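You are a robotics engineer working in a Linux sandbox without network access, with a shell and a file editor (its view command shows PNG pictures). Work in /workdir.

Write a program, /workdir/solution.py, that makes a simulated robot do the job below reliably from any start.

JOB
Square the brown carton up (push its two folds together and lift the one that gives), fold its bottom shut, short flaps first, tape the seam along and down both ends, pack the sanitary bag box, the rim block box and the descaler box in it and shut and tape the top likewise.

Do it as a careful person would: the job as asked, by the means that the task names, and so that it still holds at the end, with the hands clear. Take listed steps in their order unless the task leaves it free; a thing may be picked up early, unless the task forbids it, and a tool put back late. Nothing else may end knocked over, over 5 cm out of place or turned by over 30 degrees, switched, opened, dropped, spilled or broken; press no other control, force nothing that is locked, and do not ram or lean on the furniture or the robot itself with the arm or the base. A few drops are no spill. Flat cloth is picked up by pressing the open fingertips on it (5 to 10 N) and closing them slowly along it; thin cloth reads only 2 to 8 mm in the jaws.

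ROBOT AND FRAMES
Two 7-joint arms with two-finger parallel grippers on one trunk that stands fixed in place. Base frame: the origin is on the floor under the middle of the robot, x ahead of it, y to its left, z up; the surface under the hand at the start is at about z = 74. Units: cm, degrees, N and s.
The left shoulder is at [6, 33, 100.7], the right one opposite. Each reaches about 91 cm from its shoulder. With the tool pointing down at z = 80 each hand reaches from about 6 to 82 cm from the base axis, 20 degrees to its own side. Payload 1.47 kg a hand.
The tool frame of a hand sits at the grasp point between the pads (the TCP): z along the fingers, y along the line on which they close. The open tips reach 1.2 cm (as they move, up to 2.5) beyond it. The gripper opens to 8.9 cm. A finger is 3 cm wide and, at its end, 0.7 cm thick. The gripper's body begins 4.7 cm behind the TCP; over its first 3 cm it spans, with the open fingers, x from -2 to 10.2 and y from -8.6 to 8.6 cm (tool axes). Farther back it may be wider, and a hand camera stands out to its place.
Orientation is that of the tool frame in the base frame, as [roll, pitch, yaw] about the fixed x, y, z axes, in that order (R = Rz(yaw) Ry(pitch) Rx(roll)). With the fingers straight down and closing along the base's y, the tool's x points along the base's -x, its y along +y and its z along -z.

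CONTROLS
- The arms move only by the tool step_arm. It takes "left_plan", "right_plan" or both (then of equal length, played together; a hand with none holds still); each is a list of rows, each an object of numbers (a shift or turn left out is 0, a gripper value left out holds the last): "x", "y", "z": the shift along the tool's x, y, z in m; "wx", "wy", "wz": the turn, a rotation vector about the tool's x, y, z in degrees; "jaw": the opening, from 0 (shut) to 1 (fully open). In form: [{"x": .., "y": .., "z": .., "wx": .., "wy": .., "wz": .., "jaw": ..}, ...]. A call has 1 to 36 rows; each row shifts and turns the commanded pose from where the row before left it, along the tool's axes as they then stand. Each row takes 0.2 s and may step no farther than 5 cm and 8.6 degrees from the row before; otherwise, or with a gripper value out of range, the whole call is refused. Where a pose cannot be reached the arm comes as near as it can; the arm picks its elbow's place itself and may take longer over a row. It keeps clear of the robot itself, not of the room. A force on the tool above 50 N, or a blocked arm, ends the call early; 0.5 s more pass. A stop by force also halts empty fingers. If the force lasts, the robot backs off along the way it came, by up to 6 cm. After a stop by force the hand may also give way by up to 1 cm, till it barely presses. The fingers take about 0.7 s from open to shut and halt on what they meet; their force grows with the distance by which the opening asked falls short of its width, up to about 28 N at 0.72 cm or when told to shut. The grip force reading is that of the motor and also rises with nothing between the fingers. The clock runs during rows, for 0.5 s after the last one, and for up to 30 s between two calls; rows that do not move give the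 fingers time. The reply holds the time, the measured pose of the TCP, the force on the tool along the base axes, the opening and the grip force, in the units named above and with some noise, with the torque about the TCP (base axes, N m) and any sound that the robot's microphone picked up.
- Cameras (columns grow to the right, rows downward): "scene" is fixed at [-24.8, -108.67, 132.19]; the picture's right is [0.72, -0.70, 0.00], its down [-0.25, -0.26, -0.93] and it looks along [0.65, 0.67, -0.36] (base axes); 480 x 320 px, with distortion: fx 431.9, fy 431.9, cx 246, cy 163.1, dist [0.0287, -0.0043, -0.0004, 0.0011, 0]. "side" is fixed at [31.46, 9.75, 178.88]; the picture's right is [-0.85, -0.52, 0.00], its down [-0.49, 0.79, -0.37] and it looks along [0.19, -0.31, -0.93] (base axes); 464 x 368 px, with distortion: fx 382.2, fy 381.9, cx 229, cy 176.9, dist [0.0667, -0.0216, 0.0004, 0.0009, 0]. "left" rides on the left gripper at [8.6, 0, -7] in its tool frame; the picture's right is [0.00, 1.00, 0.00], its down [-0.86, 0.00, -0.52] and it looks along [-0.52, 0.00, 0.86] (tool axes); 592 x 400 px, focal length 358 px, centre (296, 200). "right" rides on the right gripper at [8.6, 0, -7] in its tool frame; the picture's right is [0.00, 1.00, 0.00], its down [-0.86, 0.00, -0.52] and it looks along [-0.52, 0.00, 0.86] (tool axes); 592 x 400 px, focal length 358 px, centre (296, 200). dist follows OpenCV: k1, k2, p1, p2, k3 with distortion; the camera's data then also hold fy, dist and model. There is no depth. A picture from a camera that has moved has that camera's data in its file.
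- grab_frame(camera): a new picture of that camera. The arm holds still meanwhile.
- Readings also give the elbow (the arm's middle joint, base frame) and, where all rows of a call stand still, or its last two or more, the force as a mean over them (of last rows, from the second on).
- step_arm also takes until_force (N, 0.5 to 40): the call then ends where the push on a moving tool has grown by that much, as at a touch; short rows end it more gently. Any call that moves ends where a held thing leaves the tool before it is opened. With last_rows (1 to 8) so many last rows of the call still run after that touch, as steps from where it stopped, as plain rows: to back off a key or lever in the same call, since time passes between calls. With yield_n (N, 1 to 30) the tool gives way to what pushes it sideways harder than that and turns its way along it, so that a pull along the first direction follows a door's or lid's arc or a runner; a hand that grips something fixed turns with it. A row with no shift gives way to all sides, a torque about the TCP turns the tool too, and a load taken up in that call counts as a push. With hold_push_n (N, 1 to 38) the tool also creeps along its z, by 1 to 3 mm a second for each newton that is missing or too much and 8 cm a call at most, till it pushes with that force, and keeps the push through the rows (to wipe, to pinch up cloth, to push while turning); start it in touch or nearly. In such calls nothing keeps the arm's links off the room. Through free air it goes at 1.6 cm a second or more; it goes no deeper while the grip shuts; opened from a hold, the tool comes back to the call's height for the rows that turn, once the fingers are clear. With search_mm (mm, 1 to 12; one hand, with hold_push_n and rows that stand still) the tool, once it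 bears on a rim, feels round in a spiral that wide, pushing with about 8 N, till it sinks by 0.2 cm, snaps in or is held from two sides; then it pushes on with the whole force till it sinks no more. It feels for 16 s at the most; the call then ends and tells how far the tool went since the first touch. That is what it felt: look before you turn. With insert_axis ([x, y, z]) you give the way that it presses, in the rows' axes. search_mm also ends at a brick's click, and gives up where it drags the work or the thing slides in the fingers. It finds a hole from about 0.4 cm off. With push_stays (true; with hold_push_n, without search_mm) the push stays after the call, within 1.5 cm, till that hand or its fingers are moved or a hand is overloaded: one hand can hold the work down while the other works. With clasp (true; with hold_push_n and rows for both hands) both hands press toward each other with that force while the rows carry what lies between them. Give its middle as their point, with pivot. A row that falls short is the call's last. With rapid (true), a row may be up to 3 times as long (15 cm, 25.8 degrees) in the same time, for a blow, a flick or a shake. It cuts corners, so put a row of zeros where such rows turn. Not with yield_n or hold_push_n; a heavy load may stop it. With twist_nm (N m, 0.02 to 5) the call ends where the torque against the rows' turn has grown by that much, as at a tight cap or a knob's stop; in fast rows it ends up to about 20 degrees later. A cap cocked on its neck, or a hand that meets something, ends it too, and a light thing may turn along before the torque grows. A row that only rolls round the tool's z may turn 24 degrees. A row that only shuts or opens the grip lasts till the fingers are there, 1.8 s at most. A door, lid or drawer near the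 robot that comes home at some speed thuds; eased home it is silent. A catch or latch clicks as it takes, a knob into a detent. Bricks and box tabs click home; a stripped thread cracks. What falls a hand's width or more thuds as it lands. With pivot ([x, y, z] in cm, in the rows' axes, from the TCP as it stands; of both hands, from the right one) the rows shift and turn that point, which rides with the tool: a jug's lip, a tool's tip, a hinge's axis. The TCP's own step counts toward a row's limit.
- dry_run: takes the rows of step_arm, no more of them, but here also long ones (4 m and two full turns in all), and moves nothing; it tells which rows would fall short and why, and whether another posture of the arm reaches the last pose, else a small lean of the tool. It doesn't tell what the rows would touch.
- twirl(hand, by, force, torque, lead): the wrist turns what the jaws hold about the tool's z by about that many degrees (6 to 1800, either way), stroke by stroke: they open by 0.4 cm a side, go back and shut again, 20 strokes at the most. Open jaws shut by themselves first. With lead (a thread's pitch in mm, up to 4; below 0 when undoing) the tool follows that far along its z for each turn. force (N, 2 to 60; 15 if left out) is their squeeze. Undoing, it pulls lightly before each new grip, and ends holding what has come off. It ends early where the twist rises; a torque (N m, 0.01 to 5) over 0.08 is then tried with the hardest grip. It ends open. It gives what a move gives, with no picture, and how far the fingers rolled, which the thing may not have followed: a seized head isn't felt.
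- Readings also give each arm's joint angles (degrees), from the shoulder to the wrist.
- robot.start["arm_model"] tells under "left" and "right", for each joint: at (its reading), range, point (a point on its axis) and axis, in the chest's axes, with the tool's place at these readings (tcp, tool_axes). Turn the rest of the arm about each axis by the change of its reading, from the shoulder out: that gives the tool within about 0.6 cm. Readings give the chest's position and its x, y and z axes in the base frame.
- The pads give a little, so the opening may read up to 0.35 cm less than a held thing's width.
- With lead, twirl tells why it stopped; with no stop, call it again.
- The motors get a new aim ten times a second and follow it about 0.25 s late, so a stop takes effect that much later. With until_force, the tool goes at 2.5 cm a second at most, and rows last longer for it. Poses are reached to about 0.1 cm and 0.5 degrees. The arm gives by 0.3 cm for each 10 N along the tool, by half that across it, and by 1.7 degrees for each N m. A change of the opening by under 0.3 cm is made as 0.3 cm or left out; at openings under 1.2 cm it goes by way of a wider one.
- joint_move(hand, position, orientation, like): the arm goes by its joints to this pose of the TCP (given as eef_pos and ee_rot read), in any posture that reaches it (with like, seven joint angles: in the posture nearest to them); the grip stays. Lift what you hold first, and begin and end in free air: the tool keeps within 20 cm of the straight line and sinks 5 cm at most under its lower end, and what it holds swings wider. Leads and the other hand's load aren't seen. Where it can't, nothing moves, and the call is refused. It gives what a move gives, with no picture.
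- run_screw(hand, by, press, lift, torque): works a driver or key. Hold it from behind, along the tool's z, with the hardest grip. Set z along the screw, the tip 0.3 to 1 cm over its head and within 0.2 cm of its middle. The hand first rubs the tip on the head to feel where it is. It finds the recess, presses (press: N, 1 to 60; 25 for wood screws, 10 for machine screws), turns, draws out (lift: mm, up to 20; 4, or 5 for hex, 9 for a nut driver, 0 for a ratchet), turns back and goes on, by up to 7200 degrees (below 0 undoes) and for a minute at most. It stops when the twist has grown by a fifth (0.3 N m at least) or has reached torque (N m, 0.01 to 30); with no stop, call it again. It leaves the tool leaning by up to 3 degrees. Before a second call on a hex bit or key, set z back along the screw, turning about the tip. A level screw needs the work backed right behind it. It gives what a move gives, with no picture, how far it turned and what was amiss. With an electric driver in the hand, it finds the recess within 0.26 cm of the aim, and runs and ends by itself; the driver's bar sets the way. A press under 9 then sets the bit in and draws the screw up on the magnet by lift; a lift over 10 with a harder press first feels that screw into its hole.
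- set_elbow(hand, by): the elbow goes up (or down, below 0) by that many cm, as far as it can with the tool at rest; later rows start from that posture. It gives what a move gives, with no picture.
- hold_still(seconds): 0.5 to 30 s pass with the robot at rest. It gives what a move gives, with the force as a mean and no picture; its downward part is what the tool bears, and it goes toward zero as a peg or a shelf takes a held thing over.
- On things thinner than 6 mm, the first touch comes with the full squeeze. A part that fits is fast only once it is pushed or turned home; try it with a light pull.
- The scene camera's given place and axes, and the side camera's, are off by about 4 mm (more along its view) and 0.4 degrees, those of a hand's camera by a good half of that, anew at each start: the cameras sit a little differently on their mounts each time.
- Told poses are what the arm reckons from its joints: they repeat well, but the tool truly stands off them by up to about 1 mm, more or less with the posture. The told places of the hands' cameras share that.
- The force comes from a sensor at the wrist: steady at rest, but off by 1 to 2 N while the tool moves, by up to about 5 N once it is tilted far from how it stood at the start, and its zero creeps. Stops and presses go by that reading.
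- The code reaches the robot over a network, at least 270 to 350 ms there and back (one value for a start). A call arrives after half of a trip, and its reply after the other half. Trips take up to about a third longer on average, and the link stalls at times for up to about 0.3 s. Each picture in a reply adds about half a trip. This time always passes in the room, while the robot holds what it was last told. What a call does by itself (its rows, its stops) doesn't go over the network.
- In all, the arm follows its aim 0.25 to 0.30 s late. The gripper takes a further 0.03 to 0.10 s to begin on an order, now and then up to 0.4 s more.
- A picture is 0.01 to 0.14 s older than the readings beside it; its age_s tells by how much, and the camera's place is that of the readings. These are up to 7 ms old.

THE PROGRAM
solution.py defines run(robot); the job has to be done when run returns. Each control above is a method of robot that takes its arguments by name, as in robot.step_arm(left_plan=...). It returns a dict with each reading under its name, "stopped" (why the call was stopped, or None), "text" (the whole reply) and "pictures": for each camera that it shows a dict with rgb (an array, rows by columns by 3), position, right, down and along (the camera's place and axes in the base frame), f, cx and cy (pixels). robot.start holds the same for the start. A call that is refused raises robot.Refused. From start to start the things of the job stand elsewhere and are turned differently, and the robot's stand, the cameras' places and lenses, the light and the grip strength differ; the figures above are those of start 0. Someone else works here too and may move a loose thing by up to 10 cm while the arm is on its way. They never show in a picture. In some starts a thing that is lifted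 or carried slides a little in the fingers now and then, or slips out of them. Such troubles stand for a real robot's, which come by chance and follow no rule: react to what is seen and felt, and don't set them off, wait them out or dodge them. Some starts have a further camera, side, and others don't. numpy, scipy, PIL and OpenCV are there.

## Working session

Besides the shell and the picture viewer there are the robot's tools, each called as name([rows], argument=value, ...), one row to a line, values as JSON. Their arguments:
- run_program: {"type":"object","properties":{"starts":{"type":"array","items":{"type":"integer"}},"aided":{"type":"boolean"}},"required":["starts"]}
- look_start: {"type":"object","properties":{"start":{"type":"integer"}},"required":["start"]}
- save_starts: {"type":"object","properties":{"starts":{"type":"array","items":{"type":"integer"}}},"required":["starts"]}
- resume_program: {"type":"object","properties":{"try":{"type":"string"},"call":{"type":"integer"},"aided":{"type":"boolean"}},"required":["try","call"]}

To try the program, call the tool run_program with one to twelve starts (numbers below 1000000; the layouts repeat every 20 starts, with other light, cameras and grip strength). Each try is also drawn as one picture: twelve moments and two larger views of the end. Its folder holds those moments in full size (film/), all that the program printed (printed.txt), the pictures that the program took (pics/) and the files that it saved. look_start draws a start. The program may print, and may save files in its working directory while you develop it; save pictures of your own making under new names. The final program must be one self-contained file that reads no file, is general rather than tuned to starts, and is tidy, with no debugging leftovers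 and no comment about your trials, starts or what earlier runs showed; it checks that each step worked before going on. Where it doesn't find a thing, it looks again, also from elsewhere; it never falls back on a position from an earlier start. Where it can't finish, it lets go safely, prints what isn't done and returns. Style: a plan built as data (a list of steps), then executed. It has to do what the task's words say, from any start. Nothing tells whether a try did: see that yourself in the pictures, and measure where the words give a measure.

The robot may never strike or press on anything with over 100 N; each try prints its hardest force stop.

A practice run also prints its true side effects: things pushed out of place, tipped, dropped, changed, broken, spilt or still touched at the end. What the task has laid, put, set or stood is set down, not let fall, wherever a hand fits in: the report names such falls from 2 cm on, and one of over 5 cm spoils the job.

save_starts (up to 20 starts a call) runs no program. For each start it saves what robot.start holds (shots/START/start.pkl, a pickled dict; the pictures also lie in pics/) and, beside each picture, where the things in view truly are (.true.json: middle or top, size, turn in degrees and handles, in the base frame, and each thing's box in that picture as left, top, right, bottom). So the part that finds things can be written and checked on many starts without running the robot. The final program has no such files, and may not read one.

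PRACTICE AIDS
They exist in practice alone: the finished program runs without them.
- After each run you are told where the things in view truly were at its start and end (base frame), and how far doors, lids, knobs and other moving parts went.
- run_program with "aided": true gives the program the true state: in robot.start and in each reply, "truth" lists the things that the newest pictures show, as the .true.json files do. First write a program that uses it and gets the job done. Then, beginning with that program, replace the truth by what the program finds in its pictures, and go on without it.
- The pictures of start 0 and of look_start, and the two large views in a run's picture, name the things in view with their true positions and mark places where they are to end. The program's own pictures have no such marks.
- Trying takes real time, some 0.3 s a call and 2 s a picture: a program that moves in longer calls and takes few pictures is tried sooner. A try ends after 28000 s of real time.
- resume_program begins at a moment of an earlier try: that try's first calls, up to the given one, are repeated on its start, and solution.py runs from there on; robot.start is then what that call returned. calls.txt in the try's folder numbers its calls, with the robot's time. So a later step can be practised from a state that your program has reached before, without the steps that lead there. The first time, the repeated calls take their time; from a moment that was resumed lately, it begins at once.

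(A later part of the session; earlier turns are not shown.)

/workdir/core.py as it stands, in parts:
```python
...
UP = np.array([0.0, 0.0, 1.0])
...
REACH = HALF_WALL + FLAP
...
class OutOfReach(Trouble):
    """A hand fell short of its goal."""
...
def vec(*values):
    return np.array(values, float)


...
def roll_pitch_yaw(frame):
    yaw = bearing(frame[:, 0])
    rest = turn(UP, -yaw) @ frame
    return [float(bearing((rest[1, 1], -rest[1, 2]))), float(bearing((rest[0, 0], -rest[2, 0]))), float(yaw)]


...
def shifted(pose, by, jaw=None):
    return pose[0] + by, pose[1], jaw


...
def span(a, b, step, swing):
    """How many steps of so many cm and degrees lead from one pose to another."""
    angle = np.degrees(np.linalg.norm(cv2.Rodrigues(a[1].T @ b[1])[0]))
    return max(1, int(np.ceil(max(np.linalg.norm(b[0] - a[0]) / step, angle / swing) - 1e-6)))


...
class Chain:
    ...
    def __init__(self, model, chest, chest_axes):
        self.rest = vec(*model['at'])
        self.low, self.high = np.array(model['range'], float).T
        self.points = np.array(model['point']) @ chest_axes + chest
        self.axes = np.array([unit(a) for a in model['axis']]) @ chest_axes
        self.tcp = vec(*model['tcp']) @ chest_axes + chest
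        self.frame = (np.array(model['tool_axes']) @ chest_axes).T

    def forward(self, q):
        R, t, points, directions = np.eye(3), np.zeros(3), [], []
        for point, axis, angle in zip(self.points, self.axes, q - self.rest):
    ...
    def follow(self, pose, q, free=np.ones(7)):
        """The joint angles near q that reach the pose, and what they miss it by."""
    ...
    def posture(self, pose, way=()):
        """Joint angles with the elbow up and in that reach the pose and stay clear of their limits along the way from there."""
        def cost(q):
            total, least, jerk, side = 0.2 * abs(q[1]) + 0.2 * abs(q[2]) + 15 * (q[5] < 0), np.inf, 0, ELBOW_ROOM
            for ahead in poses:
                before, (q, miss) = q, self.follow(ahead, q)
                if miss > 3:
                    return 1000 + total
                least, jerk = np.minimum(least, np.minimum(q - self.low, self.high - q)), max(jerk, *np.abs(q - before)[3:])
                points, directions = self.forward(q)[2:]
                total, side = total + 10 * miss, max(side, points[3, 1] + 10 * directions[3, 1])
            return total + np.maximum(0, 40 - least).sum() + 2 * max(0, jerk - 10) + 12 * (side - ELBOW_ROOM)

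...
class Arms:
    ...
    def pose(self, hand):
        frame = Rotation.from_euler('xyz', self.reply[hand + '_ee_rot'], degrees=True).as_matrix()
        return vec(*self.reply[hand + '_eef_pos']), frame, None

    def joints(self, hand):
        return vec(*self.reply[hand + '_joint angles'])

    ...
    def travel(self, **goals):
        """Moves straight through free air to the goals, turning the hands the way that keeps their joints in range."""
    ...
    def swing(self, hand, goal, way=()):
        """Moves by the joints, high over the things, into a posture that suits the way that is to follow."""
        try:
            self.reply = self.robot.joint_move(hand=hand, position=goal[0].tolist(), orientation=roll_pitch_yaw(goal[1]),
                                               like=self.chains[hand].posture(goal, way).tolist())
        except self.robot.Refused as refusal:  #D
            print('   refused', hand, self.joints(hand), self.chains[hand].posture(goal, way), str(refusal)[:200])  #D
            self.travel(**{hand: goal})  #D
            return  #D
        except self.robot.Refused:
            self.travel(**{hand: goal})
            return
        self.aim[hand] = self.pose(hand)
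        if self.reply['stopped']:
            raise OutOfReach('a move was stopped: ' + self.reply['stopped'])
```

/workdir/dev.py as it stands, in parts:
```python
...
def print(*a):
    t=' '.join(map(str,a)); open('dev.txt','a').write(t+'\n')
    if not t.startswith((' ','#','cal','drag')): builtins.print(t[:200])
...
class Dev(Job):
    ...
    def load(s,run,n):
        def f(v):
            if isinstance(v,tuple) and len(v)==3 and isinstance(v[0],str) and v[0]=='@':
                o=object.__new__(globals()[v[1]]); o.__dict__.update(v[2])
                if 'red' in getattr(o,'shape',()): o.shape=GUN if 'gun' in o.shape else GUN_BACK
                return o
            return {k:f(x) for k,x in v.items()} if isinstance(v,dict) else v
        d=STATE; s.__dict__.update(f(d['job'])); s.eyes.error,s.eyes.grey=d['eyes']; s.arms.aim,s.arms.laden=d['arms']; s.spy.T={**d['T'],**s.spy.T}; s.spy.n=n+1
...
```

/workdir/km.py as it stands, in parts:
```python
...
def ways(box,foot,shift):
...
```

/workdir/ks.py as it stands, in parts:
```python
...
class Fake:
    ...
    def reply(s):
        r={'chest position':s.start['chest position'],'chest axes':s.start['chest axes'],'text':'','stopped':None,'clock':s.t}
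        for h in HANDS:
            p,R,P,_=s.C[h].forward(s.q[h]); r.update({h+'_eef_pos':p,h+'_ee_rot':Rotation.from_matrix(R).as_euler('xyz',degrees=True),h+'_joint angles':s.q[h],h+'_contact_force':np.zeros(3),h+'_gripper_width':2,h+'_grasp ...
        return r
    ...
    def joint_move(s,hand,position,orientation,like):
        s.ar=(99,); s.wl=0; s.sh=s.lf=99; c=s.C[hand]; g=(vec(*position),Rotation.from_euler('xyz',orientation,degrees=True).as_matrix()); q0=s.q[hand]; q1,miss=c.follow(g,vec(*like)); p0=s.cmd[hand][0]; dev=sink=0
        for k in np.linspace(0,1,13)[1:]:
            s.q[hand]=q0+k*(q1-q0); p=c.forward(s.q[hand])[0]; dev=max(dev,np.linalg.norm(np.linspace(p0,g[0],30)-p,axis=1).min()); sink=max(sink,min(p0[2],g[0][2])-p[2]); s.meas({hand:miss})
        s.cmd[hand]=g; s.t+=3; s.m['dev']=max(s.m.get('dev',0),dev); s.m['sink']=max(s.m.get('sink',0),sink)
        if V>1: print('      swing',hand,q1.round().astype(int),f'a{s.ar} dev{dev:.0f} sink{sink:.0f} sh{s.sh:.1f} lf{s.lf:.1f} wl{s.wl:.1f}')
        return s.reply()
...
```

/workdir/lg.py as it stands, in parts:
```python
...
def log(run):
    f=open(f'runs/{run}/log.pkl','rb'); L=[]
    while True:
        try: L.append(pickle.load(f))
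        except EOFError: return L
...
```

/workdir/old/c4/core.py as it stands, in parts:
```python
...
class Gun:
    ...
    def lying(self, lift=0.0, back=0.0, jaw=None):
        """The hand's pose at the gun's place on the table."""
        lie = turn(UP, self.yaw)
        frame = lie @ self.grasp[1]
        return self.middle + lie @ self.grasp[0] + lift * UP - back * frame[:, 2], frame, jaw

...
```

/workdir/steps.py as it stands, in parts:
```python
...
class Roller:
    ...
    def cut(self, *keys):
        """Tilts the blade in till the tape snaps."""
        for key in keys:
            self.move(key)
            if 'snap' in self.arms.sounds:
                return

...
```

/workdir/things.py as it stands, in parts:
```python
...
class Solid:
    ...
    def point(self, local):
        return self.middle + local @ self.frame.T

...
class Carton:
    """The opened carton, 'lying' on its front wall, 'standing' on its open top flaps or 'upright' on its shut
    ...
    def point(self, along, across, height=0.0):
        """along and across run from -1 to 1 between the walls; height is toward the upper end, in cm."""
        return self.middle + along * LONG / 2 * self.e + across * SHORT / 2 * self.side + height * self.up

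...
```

```bash
cd /workdir; cat km.py; cat ka.sh; sed -n 1,60p runs/071_start62*/dev.txt; sed -n 1,80p ks.py
```

```text
import warnings; warnings.simplefilter('ignore')
import sys,pickle,os
src=''.join(open(f).read() for f in ('core.py','things.py'))
for a,b in eval(os.environ.get('REP','[]')): assert a in src,a; src=src.replace(a,b)
exec('\n'.join(l for l in src.split('\n') if not l.endswith('#D')))
np.set_printoptions(precision=1,suppress=True,linewidth=190)
st=pickle.load(open('shots/0/start.pkl','rb')); C=Chain(st['arm_model']['left'],vec(*st['chest position']),np.array(st['chest axes']))
def ways(box,foot,shift):
    e=box.e
    def hand(pitch, point, jaw):
        c, s = cos_sin(wrap(box.yaw - 232))
        return point, axes(c * turn(e, -pitch) @ -box.near + s * e, e), jaw
    edge = box.point(0, 1, REACH - 0.6)
    grasp = hand(12, edge - shift * e, 0.7); way=[]
    for k in np.linspace(0, 1, 16)[1:]:
        height = np.interp(k, [0, 0.15, 0.5, 0.75, 1], [box.middle[2] - TABLE, 11, 15.5, 16.5, 15.5])
        centre = at_height(box.middle + (foot - box.middle) * k, height)-np.interp(k,[0,.15,.6],[0,2,0])*box.near
        way.append(hand(12 + 93 * k, centre + turn(e, -90 * k) @ (grasp[0] - box.middle), 0))
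    before = shifted(grasp, -6.5 * grasp[1][:, 2], 0.7)
    aside = shifted(before, min(0, grasp[0][1] + 19) * e, 0.7)
    return aside,before,grasp,way
def one(i):
    r=np.random.default_rng(i); x,y,yaw=r.uniform(40.3,45),r.uniform(-30.5,-11.5),r.choice([268,268,268,263,258,273])
    if y<-24: x=max(x,43.5)
    box=Carton('lying',x,y,yaw,47); foot=vec(min(44,x+1.5)-3,min(-20.5,y+5) if y<-20 else max(-20.5,y-9),74)
    edge=box.point(0,1,REACH-0.6); shift=eval(os.environ['SH'])
    aside,before,grasp,way=ways(box,foot,shift); top=shifted(aside,14*UP)
    q0=C.posture(top,[aside,before,grasp,*way]); bad=0; lim=99; wl=0; ez=999
    cam=min(np.linalg.norm(p+R@vec(9.3,0,-7.5)-(6,-33,100.7)) for p,R,_ in way)
    for t in range(4):
        q=C.follow(top,q0+r.normal(0,1,7))[0]; P=[]; a=top
        for b,s in [(shifted(aside,2*UP),(2,4)),(before,(2,4)),(grasp,(.75,4))]+[(w,(1.25,2.5)) for w in way]:
            P+=cut(a,b,span(a,b,*s)); a=b
        mm=0
        for p in P:
            q,miss=C.follow(p,q); mm=max(mm,miss); lim=min(lim,np.minimum(q-C.low,C.high-q).min()); A,D=C.forward(q)[2:]; wl=max(wl,A[3,1]+10*D[3,1]); ez=min(ez,A[3,2])
        bad+=mm>0.5
    return bad,round(x,1),round(y,1),yaw,round(shift,1),q0.round().astype(int),round(lim),round(wl),round(ez),round(cam,1)
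if __name__=='__main__':
    from multiprocessing import Pool
    with Pool(2) as p: R=p.map(one,range(int(sys.argv[1])))
    for r in R:
        if r[0] or r[6]<8 or r[7]>46 or r[8]<108: print(*r)
    print('fail',sum(r[0] for r in R)/4/len(R),'neg',np.mean([r[5][5]<0 for r in R]),'cam',sorted(r[-1] for r in R)[:6])
cd /workdir; (python3 ks.py 0 0 1 2 3 4 5 6 7 8 9 > /tmp/ka.txt &  python3 ks.py 0 10 11 12 13 14 15 16 17 18 > /tmp/kb.txt; wait); cat /tmp/ka.txt /tmp/kb.txt | sed 's/j3\[[^]]*\] //; s/ey\[[^]]*\] //; s/  */ /g; s/\.\]/]/g; s/\. / /g' | cut -c1-190
## find the things call 1 t=1
cal left 9 [ 0.   0.2 -0.2 -0.3  0.4 -0. ] 3.2
cal right 3 [-0.   0.1  0.   0.1 -0.1 -0. ] 0.4
  saw1 flat a0.97 err[-0.   0.3] -0.1  | C[ 40.5 -15.   74.7] e270 az-0.0 th2 b:0,0,0,0 t:0,0,0,0
  sanitary [51.4 19.  75.4] 90 a0.95 err[-0.1  0.   0. ] 0.4
  rim bloc [29.9 15.6 76. ] 175 a0.92 err[0.1 0.1 0. ] -0.8
  descaler [42.7 22.6 76.3] 157 a0.83 err[ 0.  -0.1  0. ] -0.4
  red tape [ 45.4 -47.8  76.9] 1 a0.93 err[-0.1  0.2  0. ] 0.8
## make room at the folds call 16 t=28
drag [ 40.5 -14.7 269.9] [ 43.5 -14.7 273. ] [5.8] [2.]
  pressed 39 L[-2  3 10] R[-4  0 16] w5.0,5.1 C[ 40.5 -15.   74.7] e270 az-0.0 th2 b:0,0,0,0 t:0,0,0,0 
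  saw2 flat a0.97 err[-0.1  0.2] 0.5  | C[ 43.5 -15.1  74.7] e273 az-0.0 th2 b:0,0,0,0 t:0,0,0,0
## push the folds together and lift the one that gives call 27 t=51
  touch 62 L[-2  8  3] R[ 0 -9 -1] w4.9,4.9 C[ 43.5 -14.9  74.7] e273 az-0.0 th2 b:0,0,0,0 t:0,0,0,0 
  crack 65 L[-2 24  0] R[  1 -25   0] w4.9,4.9 C[ 43.5 -14.9  75.1] e273 az-0.0 th6 b:0,0,0,0 t:0,0,0,0 
  open 72 L[0 4 2] R[ 0 -2  0] w4.9,4.9 C[ 43.4 -12.6  85.8] e273 az-0.0 th105 b:0,0,0,0 t:0,0,0,0 
  saw3 lying a0.97 err[-0.2 -0. ] -0.1 th47 [3 0 6 4] | C[ 43.5 -13.6  80.3] e273 az-0.0 th44 b:0,0,0,0 t:0,0,0,0
## stand the carton up call 41 t=93
Could not stand the carton up: the left hand fell short by 3.0 cm and -0 degrees.
  trouble 101 L[ 0 -1  0] R[0 0 0] w6.2,8.9 C[ 43.5 -13.6  80.3] e273 az-0.0 th44 b:0,0,0,0 t:0,0,0,0 
   q [ -20 -101  102  150   -7  -32   30] [-35 -40   0 128  44  83 -27]
## let go call 45 t=101
## see the carton call 48 t=108
  saw4 lying a0.97 err[-0.2 -0.1] -0.3 th47 [5 2 6 4] | C[ 43.5 -13.6  80.3] e273 az-0.0 th44 b:0,0,0,0 t:0,0,0,0
## make room at the folds call 53 t=112
## push the folds together and lift the one that gives call 53 t=112
## stand the carton up call 53 t=112
Could not stand the carton up: the left hand fell short by 3.1 cm and 0 degrees.
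  trouble 121 L[0 0 0] R[0 0 0] w6.2,8.9 C[ 43.5 -13.6  80.3] e273 az-0.0 th44 b:0,0,0,0 t:0,0,0,0 
   q [ -20 -100  102  150   -7  -32   29] [-37 -39   0 127  44  84 -29]
## let go call 57 t=121
## see the carton call 60 t=128
  saw5 lying a0.97 err[-0.1 -0.1] -0.3 th47 [7 3 6 4] | C[ 43.5 -13.6  80.3] e273 az-0.0 th44 b:0,0,0,0 t:0,0,0,0
## make room at the folds call 65 t=133
## push the folds together and lift the one that gives call 65 t=133
## stand the carton up call 65 t=133
Could not stand the carton up: the left hand fell short by 3.1 cm and -0 degrees.
  trouble 141 L[0 0 1] R[ 0  0 -1] w6.2,8.9 C[ 43.5 -13.6  80.3] e273 az-0.0 th44 b:0,0,0,0 t:0,0,0,0 
   q [ -20 -101  102  150   -8  -32   30] [-37 -39   0 127  44  84 -29]
## let go call 69 t=141
## see the carton call 72 t=147
  saw6 lying a0.97 err[-0.1 -0.1] -0.2 th47 [7 2 6 4] | C[ 43.5 -13.6  80.3] e273 az-0.0 th44 b:0,0,0,0 t:0,0,0,0
## make room at the folds call 77 t=153
## push the folds together and lift the one that gives call 77 t=153
## stand the carton up call 77 t=153
Could not stand the carton up: the left hand fell short by 3.0 cm and -0 degrees.
  trouble 161 L[ 0 -1  0] R[0 0 0] w6.2,8.9 C[ 43.5 -13.6  80.3] e273 az-0.0 th44 b:0,0,0,0 t:0,0,0,0 
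   q [ -20 -101  101  150  -10  -32   32] [-37 -39   0 127  44  84 -29]
## let go call 81 t=161
## see the carton call 84 t=168
  saw7 lying a0.97 err[-0.2 -0.1] -0.2 th47 [7 2 6 4] | C[ 43.5 -13.6  80.3] e273 az-0.0 th44 b:0,0,0,0 t:0,0,0,0
## make room at the folds call 89 t=173
## push the folds together and lift the one that gives call 89 t=173
## stand the carton up call 89 t=173
Could not stand the carton up: the left hand fell short by 3.0 cm and -0 degrees.
  trouble 181 L[0 0 0] R[0 0 0] w6.2,8.9 C[ 43.5 -13.6  80.3] e273 az-0.0 th44 b:0,0,0,0 t:0,0,0,0 
   q [ -20 -101  102  150   -7  -32   30] [-37 -39   0 127  44  84 -29]
## let go call 93 t=181
Not done: make room at the folds; push the folds together and lift the one that gives; stand the carton up; square the carton; fold the short bottom flaps in; fold the long bottom flaps shut; find the tape gun for the bottom; hold the bottom flaps shut; take the tape gun for the bottom; tape the bottom seam; put the tape gun back after the bottom; check the bottom seam; turn the carton over; spread the long flaps; pack the sanitary bag box; push the sanitary bag box aside; pack the rim block box; push the rim block box aside; pack the descaler box; fold the short top flaps in; fold the long top flaps shut; find the tape gun for the top; hold the top flaps shut; take the tape gun for the top; tape the top seam; put the tape gun back after the top; check the top seam.
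t 189 C[ 43.5 -13.6  80.3] e273 az-0.0 th44 b:0,0,0,0 t:0,0,0,0
"""offline kinematic run of the whole plan"""
import warnings; warnings.simplefilter('ignore')
import sys,pickle,re as _re
from lay import load
src=''.join(open(f).read() for f in ('core.py','things.py','vis.py','steps.py'))
exec('\n'.join(l for l in src.split('\n') if not l.endswith('#D')))
np.set_printoptions(precision=1,suppress=True,linewidth=190)
import os; exec(os.environ.get('SET',''))
GUNS={0:(55.7,-52.6,-8),2:(45.6,-47.3,1),4:(46,-52.2,8),6:(50.4,-57.9,1),7:(50,-52.2,-7),8:(55.5,-47.9,1),9:(52.2,-60,-5),10:(55.2,-57.7,1),11:(45.6,-55.4,-7),12:(50.7,-42.2,1),16:(55,-61.8,20),1:(50.7,-53.5,-4),3:(46.8,-52.1,6),5:(51.1,-49.4,-5),17:(45.5,-52.9,0),19:(48,-51.3,3),13:(50.5,-62.7,1),15:(50.4,-62.8,1),14:(47.6,-49.8,-2)}
def segdist(a,b,c,d):
    P=np.linspace(a,b,9); Q=np.linspace(c,d,9); return np.linalg.norm(P[:,None]-Q[None],axis=2).min()
class Fake:
    Refused=KeyError
    def __init__(s,k):
        s.start=st=pickle.load(open(f'shots/{k}/start.pkl','rb'))
        s.C={h:Chain(st['arm_model'][h],vec(*st['chest position']),np.array(st['chest axes'])) for h in HANDS}
        s.q={h:vec(*st[h+'_joint angles']) for h in HANDS}; s.cmd={h:s.C[h].forward(s.q[h])[:2] for h in HANDS}; s.t=0; s.reset(); s.trace=[]
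    def reset(s): s.m=dict(miss=np.zeros(2),lim=np.full(2,999.),j=[0,0],j3=np.zeros(2),arms=99,ez=np.full(2,999.),base=np.full(2,99.),reach=np.zeros(2),close=np.full(2,99.),ey=np.zeros(2),ex=np.full(2,99.))
    def links(s,h):
        p,R,P,D=s.C[h].forward(s.q[h]); return [(P[0],P[3]),(P[3],P[5]),(P[6],p-5*R[:,2]),(P[5],P[6]),(p+R@vec(9.3,0,-7.5),p-7.5*R[:,2])],P
    def meas(s,miss):
        m=s.m; Ls=[]
        for i,h in enumerate(HANDS):
            q=s.q[h]; c=s.C[h]; mar=np.minimum(q-c.low,c.high-q); m['miss'][i]=max(m['miss'][i],miss.get(h,0))
            if mar.min()<m['lim'][i]: m['lim'][i]=mar.min(); m['j'][i]=int(mar.argmin())+1
            L,P=s.links(h); Ls.append(L); m['ez'][i]=min(m['ez'][i],P[3][2]); m['ey'][i]=max(m['ey'][i],abs(P[3][1])); m['ex'][i]=min(m['ex'][i],P[3][0]); d=np.linalg.norm(P[5]-P[0]); m['reach'][i]=max(m['reach'][i],d); m['close'][i]=min(m['close'][i],d)
            m['j3'][i]=max(m['j3'][i],abs(q[2]))
            p,R,_,D=c.forward(q); B=[(p-25.5*R[:,2],4.8),(P[5]+5*D[5],5),(P[5]-5*D[5],5),(p+R@vec(9.3,0,-7.5),2.8),(p,3),(p-8*R[:,2]+3*R[:,1],4.5),(p-8*R[:,2]-3*R[:,1],4.5),(P[3],7)]
            sh=min(np.hypot(max(0,66-b[0]),max(0,137.5-b[2]))-r for b,r in B); m['shelf']=min(m.get('shelf',99),sh); s.sh=min(getattr(s,'sh',99),sh)
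            lf=min([np.hypot(max(0,(57.5-0.146*b[1]+(min(b[2],100.5)-74)*0.51-b[0])*0.89),max(0,b[2]-100.5,-40-b[1],b[1]-10))-r for b,r in B]); m['leaf']=min(m.get('leaf',99),lf); s.lf=min(getattr(s,'lf',99),lf)
            if i==0: wl=P[3][1]+10*max(0,D[3][1]); m['wl']=max(m.get('wl',0),wl); s.wl=max(getattr(s,'wl',0),wl)
            m['base'][i]=min(m['base'][i],*[segdist(*l,vec(6,y,74),vec(6,y,100.7)) for l in L[2:] for y in (33,-33)])
        m['up']=min(m.get('up',99),*[segdist(*a,*b) for i in (0,1) for a in Ls[i][2:] for b in Ls[1-i][:1]])
        s.ar=min([getattr(s,'ar',(99,))]+[(round(float(segdist(*a,*b)),1),i,j) for i,a in enumerate(Ls[0]) for j,b in enumerate(Ls[1])]); m['arms']=min(m['arms'],s.ar[0])
    def reply(s):
        r={'chest position':s.start['chest position'],'chest axes':s.start['chest axes'],'text':'','stopped':None,'clock':s.t}
        for h in HANDS:
            p,R,P,_=s.C[h].forward(s.q[h]); r.update({h+'_eef_pos':p,h+'_ee_rot':Rotation.from_matrix(R).as_euler('xyz',degrees=True),h+'_joint angles':s.q[h],h+'_contact_force':np.zeros(3),h+'_gripper_width':2,h+'_grasp_force':9,h+'_elbow':P[3]})
        return r
    def hold_still(s,seconds): s.t+=seconds; return s.reply()
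    def step_arm(s,left_plan=None,right_plan=None,until_force=None,**kw):
        s.ar=(99,); s.wl=0; s.sh=s.lf=99; plans={h:p for h,p in zip(HANDS,(left_plan,right_plan)) if p}
        for i in range(len(next(iter(plans.values())))):
            miss={}
            for h,rows in plans.items():
                row=rows[i]; p,R=s.cmd[h]; d=vec(*[row.get(a,0) for a in 'xyz'])*100; w=np.radians([row.get(a,0) for a in ('wx','wy','wz')])
                assert np.linalg.norm(d)<5.001 and np.degrees(np.linalg.norm(w))<8.601
                s.cmd[h]=(p+R@d,R@cv2.Rodrigues(w)[0]); s.q[h],miss[h]=s.C[h].follow(s.cmd[h],s.q[h])
            s.t+=0.2
            if i%2: s.meas(miss)
        s.meas(miss); s.t+=1
        if V>1: print('     ',f"a{s.ar} m{s.m['miss'].max():.1f} sh{s.sh:.1f} lf{s.lf:.1f} wl{s.wl:.1f}",s.q['left'].round().astype(int),s.q['right'].round().astype(int),len(rows),sys._getframe(2).f_code.co_name,sys._getframe(3).f_code.co_name)
        return s.reply()
    def joint_move(s,hand,position,orientation,like):
        s.ar=(99,); s.wl=0; s.sh=s.lf=99; c=s.C[hand]; g=(vec(*position),Rotation.from_euler('xyz',orientation,degrees=True).as_matrix()); q0=s.q[hand]; q1,miss=c.follow(g,vec(*like)); p0=s.cmd[hand][0]; dev=sink=0
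        for k in np.linspace(0,1,13)[1:]:
            s.q[hand]=q0+k*(q1-q0); p=c.forward(s.q[hand])[0]; dev=max(dev,np.linalg.norm(np.linspace(p0,g[0],30)-p,axis=1).min()); sink=max(sink,min(p0[2],g[0][2])-p[2]); s.meas({hand:miss})
        s.cmd[hand]=g; s.t+=3; s.m['dev']=max(s.m.get('dev',0),dev); s.m['sink']=max(s.m.get('sink',0),sink)
        if V>1: print('      swing',hand,q1.round().astype(int),f'a{s.ar} dev{dev:.0f} sink{sink:.0f} sh{s.sh:.1f} lf{s.lf:.1f} wl{s.wl:.1f}')
        return s.reply()
    def set_elbow(s,hand,by):
        c=s.C[hand]; z0=c.forward(s.q[hand])[2][3][2]
        for _ in range(80):
            p,R,P,D=c.forward(s.q[hand]); J=np.vstack([np.cross(D,p-P).T,20*D.T]); n=np.linalg.svd(J)[2][-1]*3
            best=max((c.follow(s.cmd[hand],np.clip(s.q[hand]+k*n,c.low,c.high))[0] for k in (-1,1)),key=lambda q:np.sign(by)*c.forward(q)[2][3][2])
            z=c.forward(best)[2][3][2]
            if np.sign(by)*(z-P[3][2])<0.005 or abs(z-z0)>abs(by): break
            s.q[hand]=best; s.meas({})
        s.t+=2
        if V>1: print('      elbow',hand,s.q[hand].round().astype(int))
        return s.reply()
def check(c,t): pass
Roller.bear=lambda *a:None
Roller.cut=lambda s,*k:s.move(*k[:2])
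View=None; ROLLED=rolled_by
def runk(k):
    global spot_good,spot_gun,spot_carton,taped
    T=load(k)
    if not all(n in T for n in ('brown carton','brown carton back wall',*GOODS)): print(k,'skip',list(T)); return
    R=Fake(k); job=Job(R); E=job.eyes
```

```bash
cd /workdir; cat > kp.py <<'EOF'
import sys
from km import *
def cands(x,y,yaw,foot=None):
    box=Carton('lying',x,y,yaw,47); foot=vec(min(44,x+1.5)-3,min(-20.5,y+5) if y<-20 else max(-20.5,y-9),74)
    edge=box.point(0,1,REACH-0.6); shift=np.clip(23.5-edge[1]-x,3.5,7.5)
    aside,before,grasp,way=ways(box,foot,shift); top=shifted(aside,14*UP); way=[aside,before,grasp,*way]
    poses = [top] + [p for leg in zip([top, *way], way) for p in cut(*leg, span(*leg, 4, 8))]
    wrists = [(0, 70), (-90, 70), (90, 70),(0, -50)]
    seeds = [vec(20, 10, swivel, 110, *wrist, roll) for swivel in (0, -35, 35) for wrist in wrists for roll in (0, -110, 110)]
    found = sorted((C.follow(top, seed, vec(1, 1, 0, 1, 1, 1, 1)) for seed in seeds), key=lambda t: t[1])
    for q0 in {tuple(q // 5): q for q, miss in found if miss < found[0][1] + 0.1}.values():
        q=q0; least=np.inf; jerk=0; side=0; ez=999; tm=0; ey=99
        for a in poses:
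            b,(q,miss)=q,C.follow(a,q); least=np.minimum(least,np.minimum(q-C.low,C.high-q)); jerk=max(jerk,*np.abs(q-b)[3:]); P,D=C.forward(q)[2:]; side=max(side,P[3,1]+10*D[3,1]); ez=min(ez,P[3,2]); tm=max(tm,miss); ey=min(ey,P[3,1])
        print(q0.round().astype(int),'->',q.round().astype(int),'least',least.round().astype(int),f'jerk{jerk:.0f} side{side:.0f} ez{ez:.0f} ey{ey:.0f} miss{tm:.1f}')
    print('chosen',C.posture(top,way).round())
cands(*map(float,sys.argv[1:4]))
EOF
python3 kp.py 43.3 -13.6 273; cat lg.py
```

```text
[  60   17   35  144   58  -77 -106] -> [  35   75  130   19   90  -85 -175] least [109  43  45  22  49   0   0] jerk41 side26 ez111 ey9 miss10.2
[  94   14    0  145   60  -70 -100] -> [  35   75  130   17   90  -84 -175] least [81 43 45 20 42 11  0] jerk56 side26 ez112 ey8 miss10.3
[ 119  -18  -35  150 -123   60   55] -> [ 51  28  -9  82  51  57 -62] least [ 53  90 116  30  38  91  83] jerk58 side37 ez124 ey17 miss0.0
[  82  -14    0  149 -121   52   60] -> [ 33  28  15  83  38  52 -57] least [ 92  90 160  31  38  94  92] jerk47 side36 ez124 ey19 miss0.0
[  45  -17   35  148 -120   43   65] -> [  4  40  57  85   5  45 -38] least [130  78 114  31  35  96  97] jerk39 side36 ez121 ey21 miss0.0
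[  94   14    0  145   60  -70 -100] -> [  35   75  130   17   90  -84 -175] least [81 43 45 20 42 11  0] jerk56 side26 ez112 ey8 miss10.3
[127  17 -35 146  61 -62 -95] -> [ 79  38 -53  80  75  73 -69] least [ 41  66 100  34 100  27  80] jerk13 side27 ez115 ey8 miss0.0
chosen [127.  17. -35. 146.  61. -62. -95.]
import pickle,sys,numpy as np
def log(run):
    f=open(f'runs/{run}/log.pkl','rb'); L=[]
    while True:
        try: L.append(pickle.load(f))
        except EOFError: return L
if __name__=='__main__':
    a,b=(int(sys.argv[2]),int(sys.argv[3])) if len(sys.argv)>2 else (0,9999)
    I=lambda v:' '.join(f'{x:4.0f}' for x in v)
    for n,k,kw,r in log(sys.argv[1]):
        if a<=n<=b and k!='grab_frame': print(n,k[:6],max([len(v) for v in kw.values() if isinstance(v,list)]+[0]),'|',I(r['left_joint angles']),'e',I(r['left_elbow']),'|',I(r['right_joint angles']),'e',I(r['right_elbow']),(r['stopped'] or '')[:40])
```

```bash
cd /workdir; cat > su2.py <<'EOF'
import pickle,glob,re,sys,numpy as np
np.set_printoptions(precision=0,suppress=True,linewidth=200)
for d in sorted(glob.glob('runs/0[67]*')):
    try: t=open(d+'/dev.txt').read()
    except: continue
    m=re.search(r'saw\d+ lying.*C\[(.*?)\] e(\d+).*\n## stand the carton up call (\d+)',t)
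    if not m: continue
    n=int(m.group(3)); L={}
    f=open(d+'/log.pkl','rb')
    while 1:
        try: r=pickle.load(f); L[r[0]]=r
        except Exception: break
    if n+5 not in L: continue
    print(d[5:],m.group(1),m.group(2),*[np.array(L[n+k][3]['left_joint angles']).round().astype(int) for k in (1,3,5)],'ez',[round(L[n+k][3]['left_elbow'][2]) for k in (1,3,5)])
EOF
python3 su2.py | tail -32
```

```text
063_start7  43.1 -20.9  80.3 268 [  46  -12   35  144 -117   46   61] [  48   29   33  128 -138   70   68] [  8  46  58  73  -4  57 -36] ez [130, 124, 119]
063_start8  45.2 -16.5  80.3 268 [  81   16   10  141   58  -69 -104] [ 76  47   5 126  42 -78 -90] [ 72  40 -48  71  69  78 -67] ez [127, 117, 121]
066_start0  44.  -19.4  80.2 268 [ 101   17   -9  140   60  -66 -102] [ 94  50 -11 121  49 -68 -84] [ 71  41 -46  69  67  79 -66] ez [127, 116, 120]
066_start1  44.2 -20.9  80.4 269 [  79   17   15  139   59  -71 -106] [ 78  52   6 114  46 -74 -96] [ 74  41 -51  73  72  78 -68] ez [127, 115, 121]
066_start10  44.9 -23.2  80.4 268 [  79   17   13  140   58  -70 -105] [ 79  52   6 113  47 -73 -97] [ 74  38 -49  75  69  78 -68] ez [127, 115, 122]
066_start11  44.  -19.1  80.3 268 [  81   17   13  139   59  -70 -106] [ 77  50   7 120  45 -76 -95] [ 71  41 -45  70  68  79 -66] ez [127, 116, 120]
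066_start18  44.3 -22.1  80.3 268 [  44  -11   35  143 -120   45   62] [  47   32   33  126 -139   70   67] [  7  47  61  74  -8  57 -35] ez [130, 123, 119]
066_start19  40.3 -17.9  80.5 269 [  50  -13   36  145 -112   48   60] [  50   26   33  135 -135   73   71] [ 12  34  46  83  13  51 -44] ez [130, 125, 123]
066_start2  43.5 -13.2  80.4 269 [  77   13   18  147   60  -72 -103] [ 77  45   5 134  43 -82 -86] [ 74  42 -51  71  72  80 -68] ez [128, 118, 120]
066_start4  42.8 -18.4  80.3 264 [  80  -10    4  145 -117   51   56] [  78   21    1  134 -134   62   78] [ 39  37  10  65  29  70 -54] ez [130, 126, 121]
066_start5  44.2 -18.9  80.3 268 [  78   17   16  139   59  -71 -106] [ 77  49   7 120  45 -77 -94] [ 72  40 -46  71  68  77 -67] ez [127, 116, 121]
066_start6  44.  -23.9  80.3 269 [  79   17   15  140   59  -70 -106] [ 79  52   6 113  47 -73 -98] [ 75  38 -52  76  70  79 -70] ez [127, 115, 122]
070_start43  44.  -18.8  80.3 258 [  76  -11    5  144 -119   48   56] [  75   21    2  135 -136   61   78] [ 41  52  10  37  22  87 -51] ez [131, 126, 115]
070_start47  44.5 -20.6  80.3 268 [  79   17   13  140   58  -70 -106] [ 78  51   6 116  46 -74 -95] [ 72  40 -47  70  68  78 -66] ez [127, 115, 121]
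070_start48  44.8 -16.6  80.3 268 [  78   17   14  140   58  -70 -105] [ 76  48   6 126  43 -78 -91] [ 74  42 -50  71  71  80 -67] ez [127, 116, 120]
070_start49  44.2 -27.1  80.3 268 [  79   17   14  140   58  -70 -106] [ 80  53   6 110  48 -72 -99] [ 73  36 -49  78  67  78 -70] ez [127, 114, 122]
070_start52  43.8 -11.6  80.4 269 [  78  -20    2  154 -120   49   58] [  73   15    2  144 -139   64   83] [ 58  27 -23  83  54  67 -67] ez [130, 128, 125]
070_start53  43.9 -30.2  80.3 268 [  43  -12   37  143 -120   44   62] [  50   37   32  117 -137   69   63] [  4  51  67  74 -15  57 -30] ez [130, 121, 117]
070_start54  40.5 -19.2  80.4 268 [  50  -13   36  145 -113   48   59] [  50   26   33  133 -134   72   70] [  42   13   36  131 -126   48   66] ez [130, 125, 128]
070_start55  44.9 -27.3  80.4 268 [  78   16   13  140   58  -69 -106] [  79   53    6  109   48  -71 -100] [ 74  39 -51  75  70  79 -70] ez [127, 114, 121]
070_start56  45.1 -22.2  80.3 268 [  80   17   12  140   58  -69 -105] [ 79  52   5 113  46 -72 -96] [ 69  39 -42  71  65  77 -66] ez [127, 114, 121]
070_start57  42.1 -19.5  80.3 264 [  48  -13   35  144 -115   46   59] [  48   26   33  133 -136   71   70] [ 18  46  48  62   0  67 -41] ez [130, 125, 118]
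071_start54  40.  -19.4  80.4 268 [ 121  -17  -30  149 -116   62   52] [ 115   21  -32  138 -128   57   86] [ 77  30 -48  85  63  74 -71] ez [130, 126, 124]
071_start60  44.5 -19.2  80.4 269 [  80   17   12  139   59  -70 -105] [ 77  49   7 121  45 -77 -94] [ 73  38 -47  74  68  77 -68] ez [127, 116, 121]
071_start61  44.3 -20.5  80.4 268 [  79   17   14  139   59  -70 -106] [ 78  49   6 121  45 -76 -93] [ 72  39 -47  73  67  79 -68] ez [127, 116, 121]
071_start62  43.5 -13.6  80.3 273 [-12 -80  77 157 -27 -28  16] [ -20 -101  102  150   -7  -32   30] [ -20 -101  102  150   -7  -32   30] ez [107, 94, 94]
071_start64  41.9 -19.2  80.3 264 [  81  -12    3  146 -116   51   56] [  80   19    0  137 -133   62   79] [ 42  33   1  69  35  71 -59] ez [130, 127, 122]
071_start65  44.4 -17.9  80.3 269 [  80   17   13  140   59  -70 -105] [ 77  48   7 123  44 -78 -93] [ 72  41 -47  70  68  79 -66] ez [127, 116, 121]
071_start66  43.9 -24.2  80.3 268 [  78   17   15  139   59  -70 -106] [ 78  51   7 117  46 -76 -96] [ 74  35 -49  79  66  78 -71] ez [127, 115, 123]
071_start73  43.8 -30.7  80.3 268 [  45  -12   35  144 -119   45   62] [  50   38   32  115 -138   68   62] [  6  52  67  72 -16  58 -30] ez [130, 121, 117]
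071_start74  40.5 -19.2  80.3 269 [  84  -13    3  148 -114   55   57] [  80   19    3  139 -132   66   80] [ 56  23 -16  88  49  64 -65] ez [130, 127, 126]
071_start79  40.5 -18.1  80.4 268 [  83  -15    4  149 -114   54   56] [  81   18    1  140 -131   64   80] [ 54  25 -15  84  48  65 -64] ez [130, 127, 125]
```

```bash
cd /workdir; python3 - <<'EOF'
from lg import log
import numpy as np
for n,k,kw,r in log('071_start62'):
    if 41<=n<=60 and k=='joint_move': print(n,{a:(np.round(b,1).tolist() if a!='hand' else b) for a,b in kw.items()}, np.round(r[kw['hand']+'_joint angles']))
EOF
sed -n 80,120p ks.py
```

```text
42 {'hand': 'left', 'position': [25.4, -12.8, 101.9], 'orientation': [-99.1, -7.9, -127.4], 'like': [127.3, 16.8, -35.0, 146.1, 60.5, -62.3, -94.4]} [-12. -80.  77. 157. -27. -28.  16.]
49 {'hand': 'left', 'position': [49.7, 1.0, 118.6], 'orientation': [156.8, -14.9, 6.3], 'like': [32.7, -6.2, 0.0, 97.7, 10.2, 62.9, 33.4]} [31. -6.  2. 98. 11. 63. 33.]
50 {'hand': 'right', 'position': [40.1, -37.8, 118.4], 'orientation': [-141.7, -24.7, -18.3], 'like': [-36.6, -38.8, 0.0, 127.6, 44.0, 84.2, -28.9]} [-37. -39.   0. 127.  44.  84. -29.]
54 {'hand': 'left', 'position': [25.4, -12.8, 101.9], 'orientation': [-99.1, -7.9, -127.4], 'like': [127.4, 16.7, -35.0, 146.1, 60.6, -62.3, -94.7]} [-11. -79.  78. 157. -24. -28.  13.]
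    R=Fake(k); job=Job(R); E=job.eyes
    m=(vec(*T['brown carton']['centre'])+vec(*T['brown carton back wall']['centre']))/2; flat=flat_carton(m[0],m[1],T['brown carton']['yaw'])
    goods={n:Solid.box(GOODS[n][0],GOODS[n][1],at_height(T[n]['centre'],0),T[n]['yaw']) for n in GOODS}
    g=GUNS.get(k,(m[0]+5,m[1]-32,0)); gun=Solid(GUN,vec(g[0],g[1],76.9),turn(UP,g[2]))
    Solid.refit=Carton.refit=lambda s,*a:s; E.look=lambda h:type('V',(),{'colour':lambda s,p:vec(0,0)})(); E.calibrate=lambda h,v,t:v; E.in_hand=lambda h,t,g:g; taped=lambda *a:1
    spot_good=lambda v,n,floor=0:goods[n] if not floor else goods[n].placed(at_height(job.box.rim(GOODS[n][3],0,0),3),turn(UP,330)); spot_gun=lambda v:gun; spot_carton=lambda v,e,s:e or flat
    out=[]; pass; where={}
    def pk(job,name,along):
        job.arms.travel(left=inside(job.box,along,23,jaw=1)); job.goods[name]=goods[name].placed(at_height(job.box.rim(along if along==GOODS[name][2] else 2*along,0,0),3),turn(UP,330)); return True
    globals()['packed']=pk; rb=ROLLED; globals()['rolled_by']=lambda job:(rb(job),0)[1]
    for st in PLAN:
        R.reset()
        if V>1: print(st.name)
        try: st.action(job,*st.arguments); bad=''
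        except Trouble as t: bad=str(t)
        m=R.m; out.append(m)
        flag=bad or m.get('wl',0)>44 or m.get('shelf',99)<2 or (k==14 and m.get('leaf',99)<1) or m['lim'].min()<3 or m['arms']<8 or m.get('up',99)<16 or m['base'].min()<13 or m['miss'].max()>.3 or m['ez'].min()<108 or m['close'].min()<15 or m.get('dev',0)>17 or m.get('sink',0)>5.5
        if V or flag: print(f"{k:2d} {st.name[:26]:26s} miss{m['miss']} lim{m['lim'].round()}J{m['j']} j3{m['j3'].round()} arms{m['arms']:.0f} up{m.get('up',99):.0f} base{m['base'].round()} ez{m['ez'].round()} ey{m['ey'].round()} reach{m['reach'].round()} close{m['close'].round()} dev{m.get('dev',0):.0f},{m.get('sink',0):.0f} sh{m.get('shelf',99):.1f} lf{m.get('leaf',99):.1f} wl{m.get('wl',0):.1f} {bad}")
        if bad: break
    print(k,'spot',job.spot,'t',round(R.t))
if __name__=='__main__':
    V=int(sys.argv[1])
    for k in map(int,sys.argv[2:]): runk(k)
```

```bash
cd /workdir; python3 - <<'EOF'
from lg import log
import numpy as np,glob
np.set_printoptions(precision=0,suppress=True,linewidth=200)
N=0;D=[]
for d in sorted(glob.glob('runs/06[3-9]*')+glob.glob('runs/07*')):
    try: L=log(d[5:])
    except Exception as e: continue
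    prev=None
    for n,k,kw,r in L:
        if k=='joint_move':
            N+=1; q=np.array(r[kw['hand']+'_joint angles']); dd=np.abs(q-kw['like']).max(); D.append(dd)
            if dd>32: print(d[5:],n,kw['hand'],np.array(kw['position']),'from',np.array(prev[kw['hand']+'_joint angles']) if prev else '','like',np.array(kw['like']),'got',q,(r['stopped'] or '')[:40])
        if 'left_joint angles' in r: prev=r
print(N,np.percentile(D,[50,90,95,99]))
EOF
grep -h refused runs/06[3-9]*/dev.txt runs/07*/dev.txt | cut -c1-250 | head
```

```text
063_start8 42 left [ 27. -15. 102.] from [ 34.  -7.  -0. 101.  10.  58.  34.] like [124.  19. -35. 142.  59. -59. -96.] got [  81.   16.   10.  141.   58.  -69. -104.] 
066_start1 42 left [ 26. -15. 102.] from [ 32.  -8.   0. 102.  15.  56.  32.] like [126.  20. -35. 141.  61. -59. -96.] got [  79.   17.   15.  139.   59.  -71. -106.] 
066_start10 42 left [ 27. -15. 102.] from [ 31.  -9.   1. 104.  18.  53.  31.] like [125.  19. -35. 141.  60. -59. -97.] got [  79.   17.   13.  140.   58.  -70. -105.] 
066_start11 42 left [ 26. -15. 102.] from [ 32.  -8.   0. 101.  14.  58.  32.] like [126.  19. -35. 141.  61. -59. -97.] got [  81.   17.   13.  139.   59.  -70. -106.] 
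066_start2 42 left [ 25. -11. 102.] from [35. -6. -2. 97.  8. 64. 34.] like [128.  14. -35. 149.  61. -63. -96.] got [  77.   13.   18.  147.   60.  -72. -103.] 
066_start5 42 left [ 26. -15. 102.] from [ 32.  -8.   0. 101.  14.  58.  32.] like [126.  19. -35. 141.  61. -59. -97.] got [  78.   17.   16.  139.   59.  -71. -106.] 
066_start6 42 left [ 26. -15. 102.] from [ 30.  -9.   2. 104.  19.  54.  30.] like [126.  19. -35. 141.  61. -59. -97.] got [  79.   17.   15.  140.   59.  -70. -106.] 
070_start47 42 left [ 27. -15. 102.] from [ 30.  -8.   2. 102.  15.  56.  32.] like [125.  19. -35. 141.  60. -59. -96.] got [  79.   17.   13.  140.   58.  -70. -106.] 
070_start48 42 left [ 27. -15. 102.] from [ 33.  -7.  -0. 100.  10.  59.  34.] like [125.  19. -35. 142.  60. -59. -96.] got [  78.   17.   14.  140.   58.  -70. -105.] 
070_start49 43 left [ 26. -15. 102.] from [ 31.  -9.   1. 104.  21.  52.  29.] like [126.  19. -35. 141.  61. -59. -97.] got [  79.   17.   14.  140.   58.  -70. -106.] 
070_start54 275 left [ 39.   4. 109.] from [ 30.  -8.   2. 100.  19.  59.  30.] like [ -14.   41.   35.   97. -118.  -89.  -22.] got [ -35.   76.   88.   91. -165.  -66.   15.] 
070_start54 294 left [ 42.   2. 109.] from [42. -0.  9. 82. -9. 71. 55.] like [  -8.   50.   35.   79. -121.  -91.   -7.] got [ -24.   75.   84.   74. -164.  -74.   21.] 
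070_start55 42 left [ 27. -15. 102.] from [ 30. -10.   2. 106.  22.  50.  29.] like [124.  19. -35. 141.  60. -59. -97.] got [  78.   16.   13.  140.   58.  -69. -106.] 
070_start56 42 left [ 27. -15. 102.] from [ 32.  -9.   0. 103.  16.  54.  32.] like [124.  20. -35. 142.  59. -59. -96.] got [  80.   17.   12.  140.   58.  -69. -105.] 
071_start60 43 left [ 26. -15. 102.] from [ 32.  -8.   1. 102.  14.  57.  32.] like [125.  19. -35. 141.  61. -59. -97.] got [  80.   17.   12.  139.   59.  -70. -105.] 
071_start61 42 left [ 26. -15. 102.] from [ 32.  -8.   0. 102.  15.  56.  32.] like [125.  19. -35. 141.  61. -59. -97.] got [  79.   17.   14.  139.   59.  -70. -106.] 
071_start62 42 left [ 25. -13. 102.] from [32. -6.  0. 97.  9. 64. 34.] like [127.  17. -35. 146.  61. -62. -94.] got [-12. -80.  77. 157. -27. -28.  16.] 
071_start62 54 left [ 25. -13. 102.] from [31. -6.  2. 98. 10. 63. 33.] like [127.  17. -35. 146.  61. -62. -95.] got [-11. -79.  78. 157. -24. -28.  13.] 
071_start62 66 left [ 25. -13. 102.] from [31. -6.  2. 97. 10. 63. 33.] like [127.  17. -35. 146.  61. -62. -95.] got [-11. -79.  78. 157. -25. -27.  14.] 
071_start62 78 left [ 25. -13. 102.] from [32. -6.  1. 97. 10. 63. 34.] like [127.  17. -35. 146.  61. -62. -95.] got [-11. -79.  77. 157. -25. -27.  13.] 
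071_start62 90 left [ 25. -13. 102.] from [32. -6.  1. 98. 10. 63. 33.] like [127.  17. -35. 146.  61. -62. -95.] got [-12. -79.  77. 156. -27. -28.  16.] 
071_start65 42 left [ 26. -15. 102.] from [ 33.  -7.  -0. 100.  12.  59.  33.] like [126.  19. -35. 141.  61. -59. -97.] got [  80.   17.   13.  140.   59.  -70. -105.] 
071_start66 42 left [ 26. -15. 102.] from [ 31.  -9.   1. 104.  19.  54.  30.] like [126.  19. -35. 141.  61. -59. -97.] got [  78.   17.   15.  139.   59.  -70. -106.] 
2201 [ 2.  6.  8. 45.]
   refused left [36.6 -7.7  6.9 95.1  0.9 92.7 12.4] [ 71.2  -4.6   0.  116.2 -78.2  37.1  94.4] it found no way there; nothing moved
```

```bash
cd /workdir; python3 - <<'EOF'
s=open('core.py').read()
s=s.replace("""        self.frame = (np.array(model['tool_axes']) @ chest_axes).T

""","""        self.frame = (np.array(model['tool_axes']) @ chest_axes).T
        self.denied = []

""")
s=s.replace("""        def cost(q):
            total, least""","""        def cost(q):
            if any(np.abs(q - denied).max() < 15 for denied in self.denied):
                return 2000
            total, least""")
a=s.index("        try:\n            self.reply = self.robot.joint_move")
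s=s[:a]+'''        like = self.chains[hand].posture(goal, way)
        try:
            self.reply = self.robot.joint_move(hand=hand, position=goal[0].tolist(), orientation=roll_pitch_yaw(goal[1]),
                                               like=like.tolist())
        except self.robot.Refused:
            print('   refused', hand, self.joints(hand), like)  #D
            self.travel(**{hand: goal})
            return
        self.aim[hand] = self.pose(hand)
        if self.reply['stopped']:
            raise OutOfReach('a move was stopped: ' + self.reply['stopped'])
        if np.abs(self.joints(hand) - like).max() > 70:
            self.chains[hand].denied.append(like)
            raise OutOfReach(f'the {hand} arm did not take the posture that was asked for')
'''
open('core.py','w').write(s)
EOF
ls t_*.py runs/071_start62/ | head -40; cat t_full.py; sed -n 1,20p runs/071_start62/calls.txt | cut -c1-100; sed -n 38,45p runs/071_start62/calls.txt | cut -c1-100
```

```text
t_full.py

runs/071_start62/:
calls.txt
d01_flat.pkl
d02_flat.pkl
d03_lying.pkl
d04_lying.pkl
d05_lying.pkl
d06_lying.pkl
d07_lying.pkl
dev.txt
film
film.png
log.pkl
o01_flat.jpg
o02_flat.jpg
o03_lying.jpg
o04_lying.jpg
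o05_lying.jpg
o06_lying.jpg
o07_lying.jpg
pics
printed.txt
solution.py
state16.pkl
state27.pkl
state41.pkl
state48.pkl
state53.pkl
state60.pkl
state65.pkl
state72.pkl
state77.pkl
state84.pkl
state89.pkl
state96.pkl
def run(robot):
    job=Dev(robot); execute(job,PLAN); print('t',round(job.arms.reply['clock']),job.state())
1 1.2 s hold_still
2 3.5 s joint_move
3 6.6 s joint_move
4 8.5 s step_arm
5 8.8 s grab_frame
6 9.3 s grab_frame
7 13.0 s joint_move
8 16.0 s joint_move
9 17.1 s step_arm
10 17.4 s grab_frame
11 17.9 s grab_frame
12 23.7 s joint_move
13 26.5 s joint_move
14 27.6 s step_arm
15 27.9 s grab_frame
16 28.4 s grab_frame
17 35.0 s step_arm
18 37.2 s step_arm
19 38.9 s step_arm
20 41.0 s step_arm
38 91.2 s joint_move
39 92.7 s step_arm
40 93.0 s grab_frame
41 93.5 s grab_frame
42 97.6 s joint_move
43 99.3 s step_arm
44 100.7 s step_arm
45 101.0 s grab_frame
```

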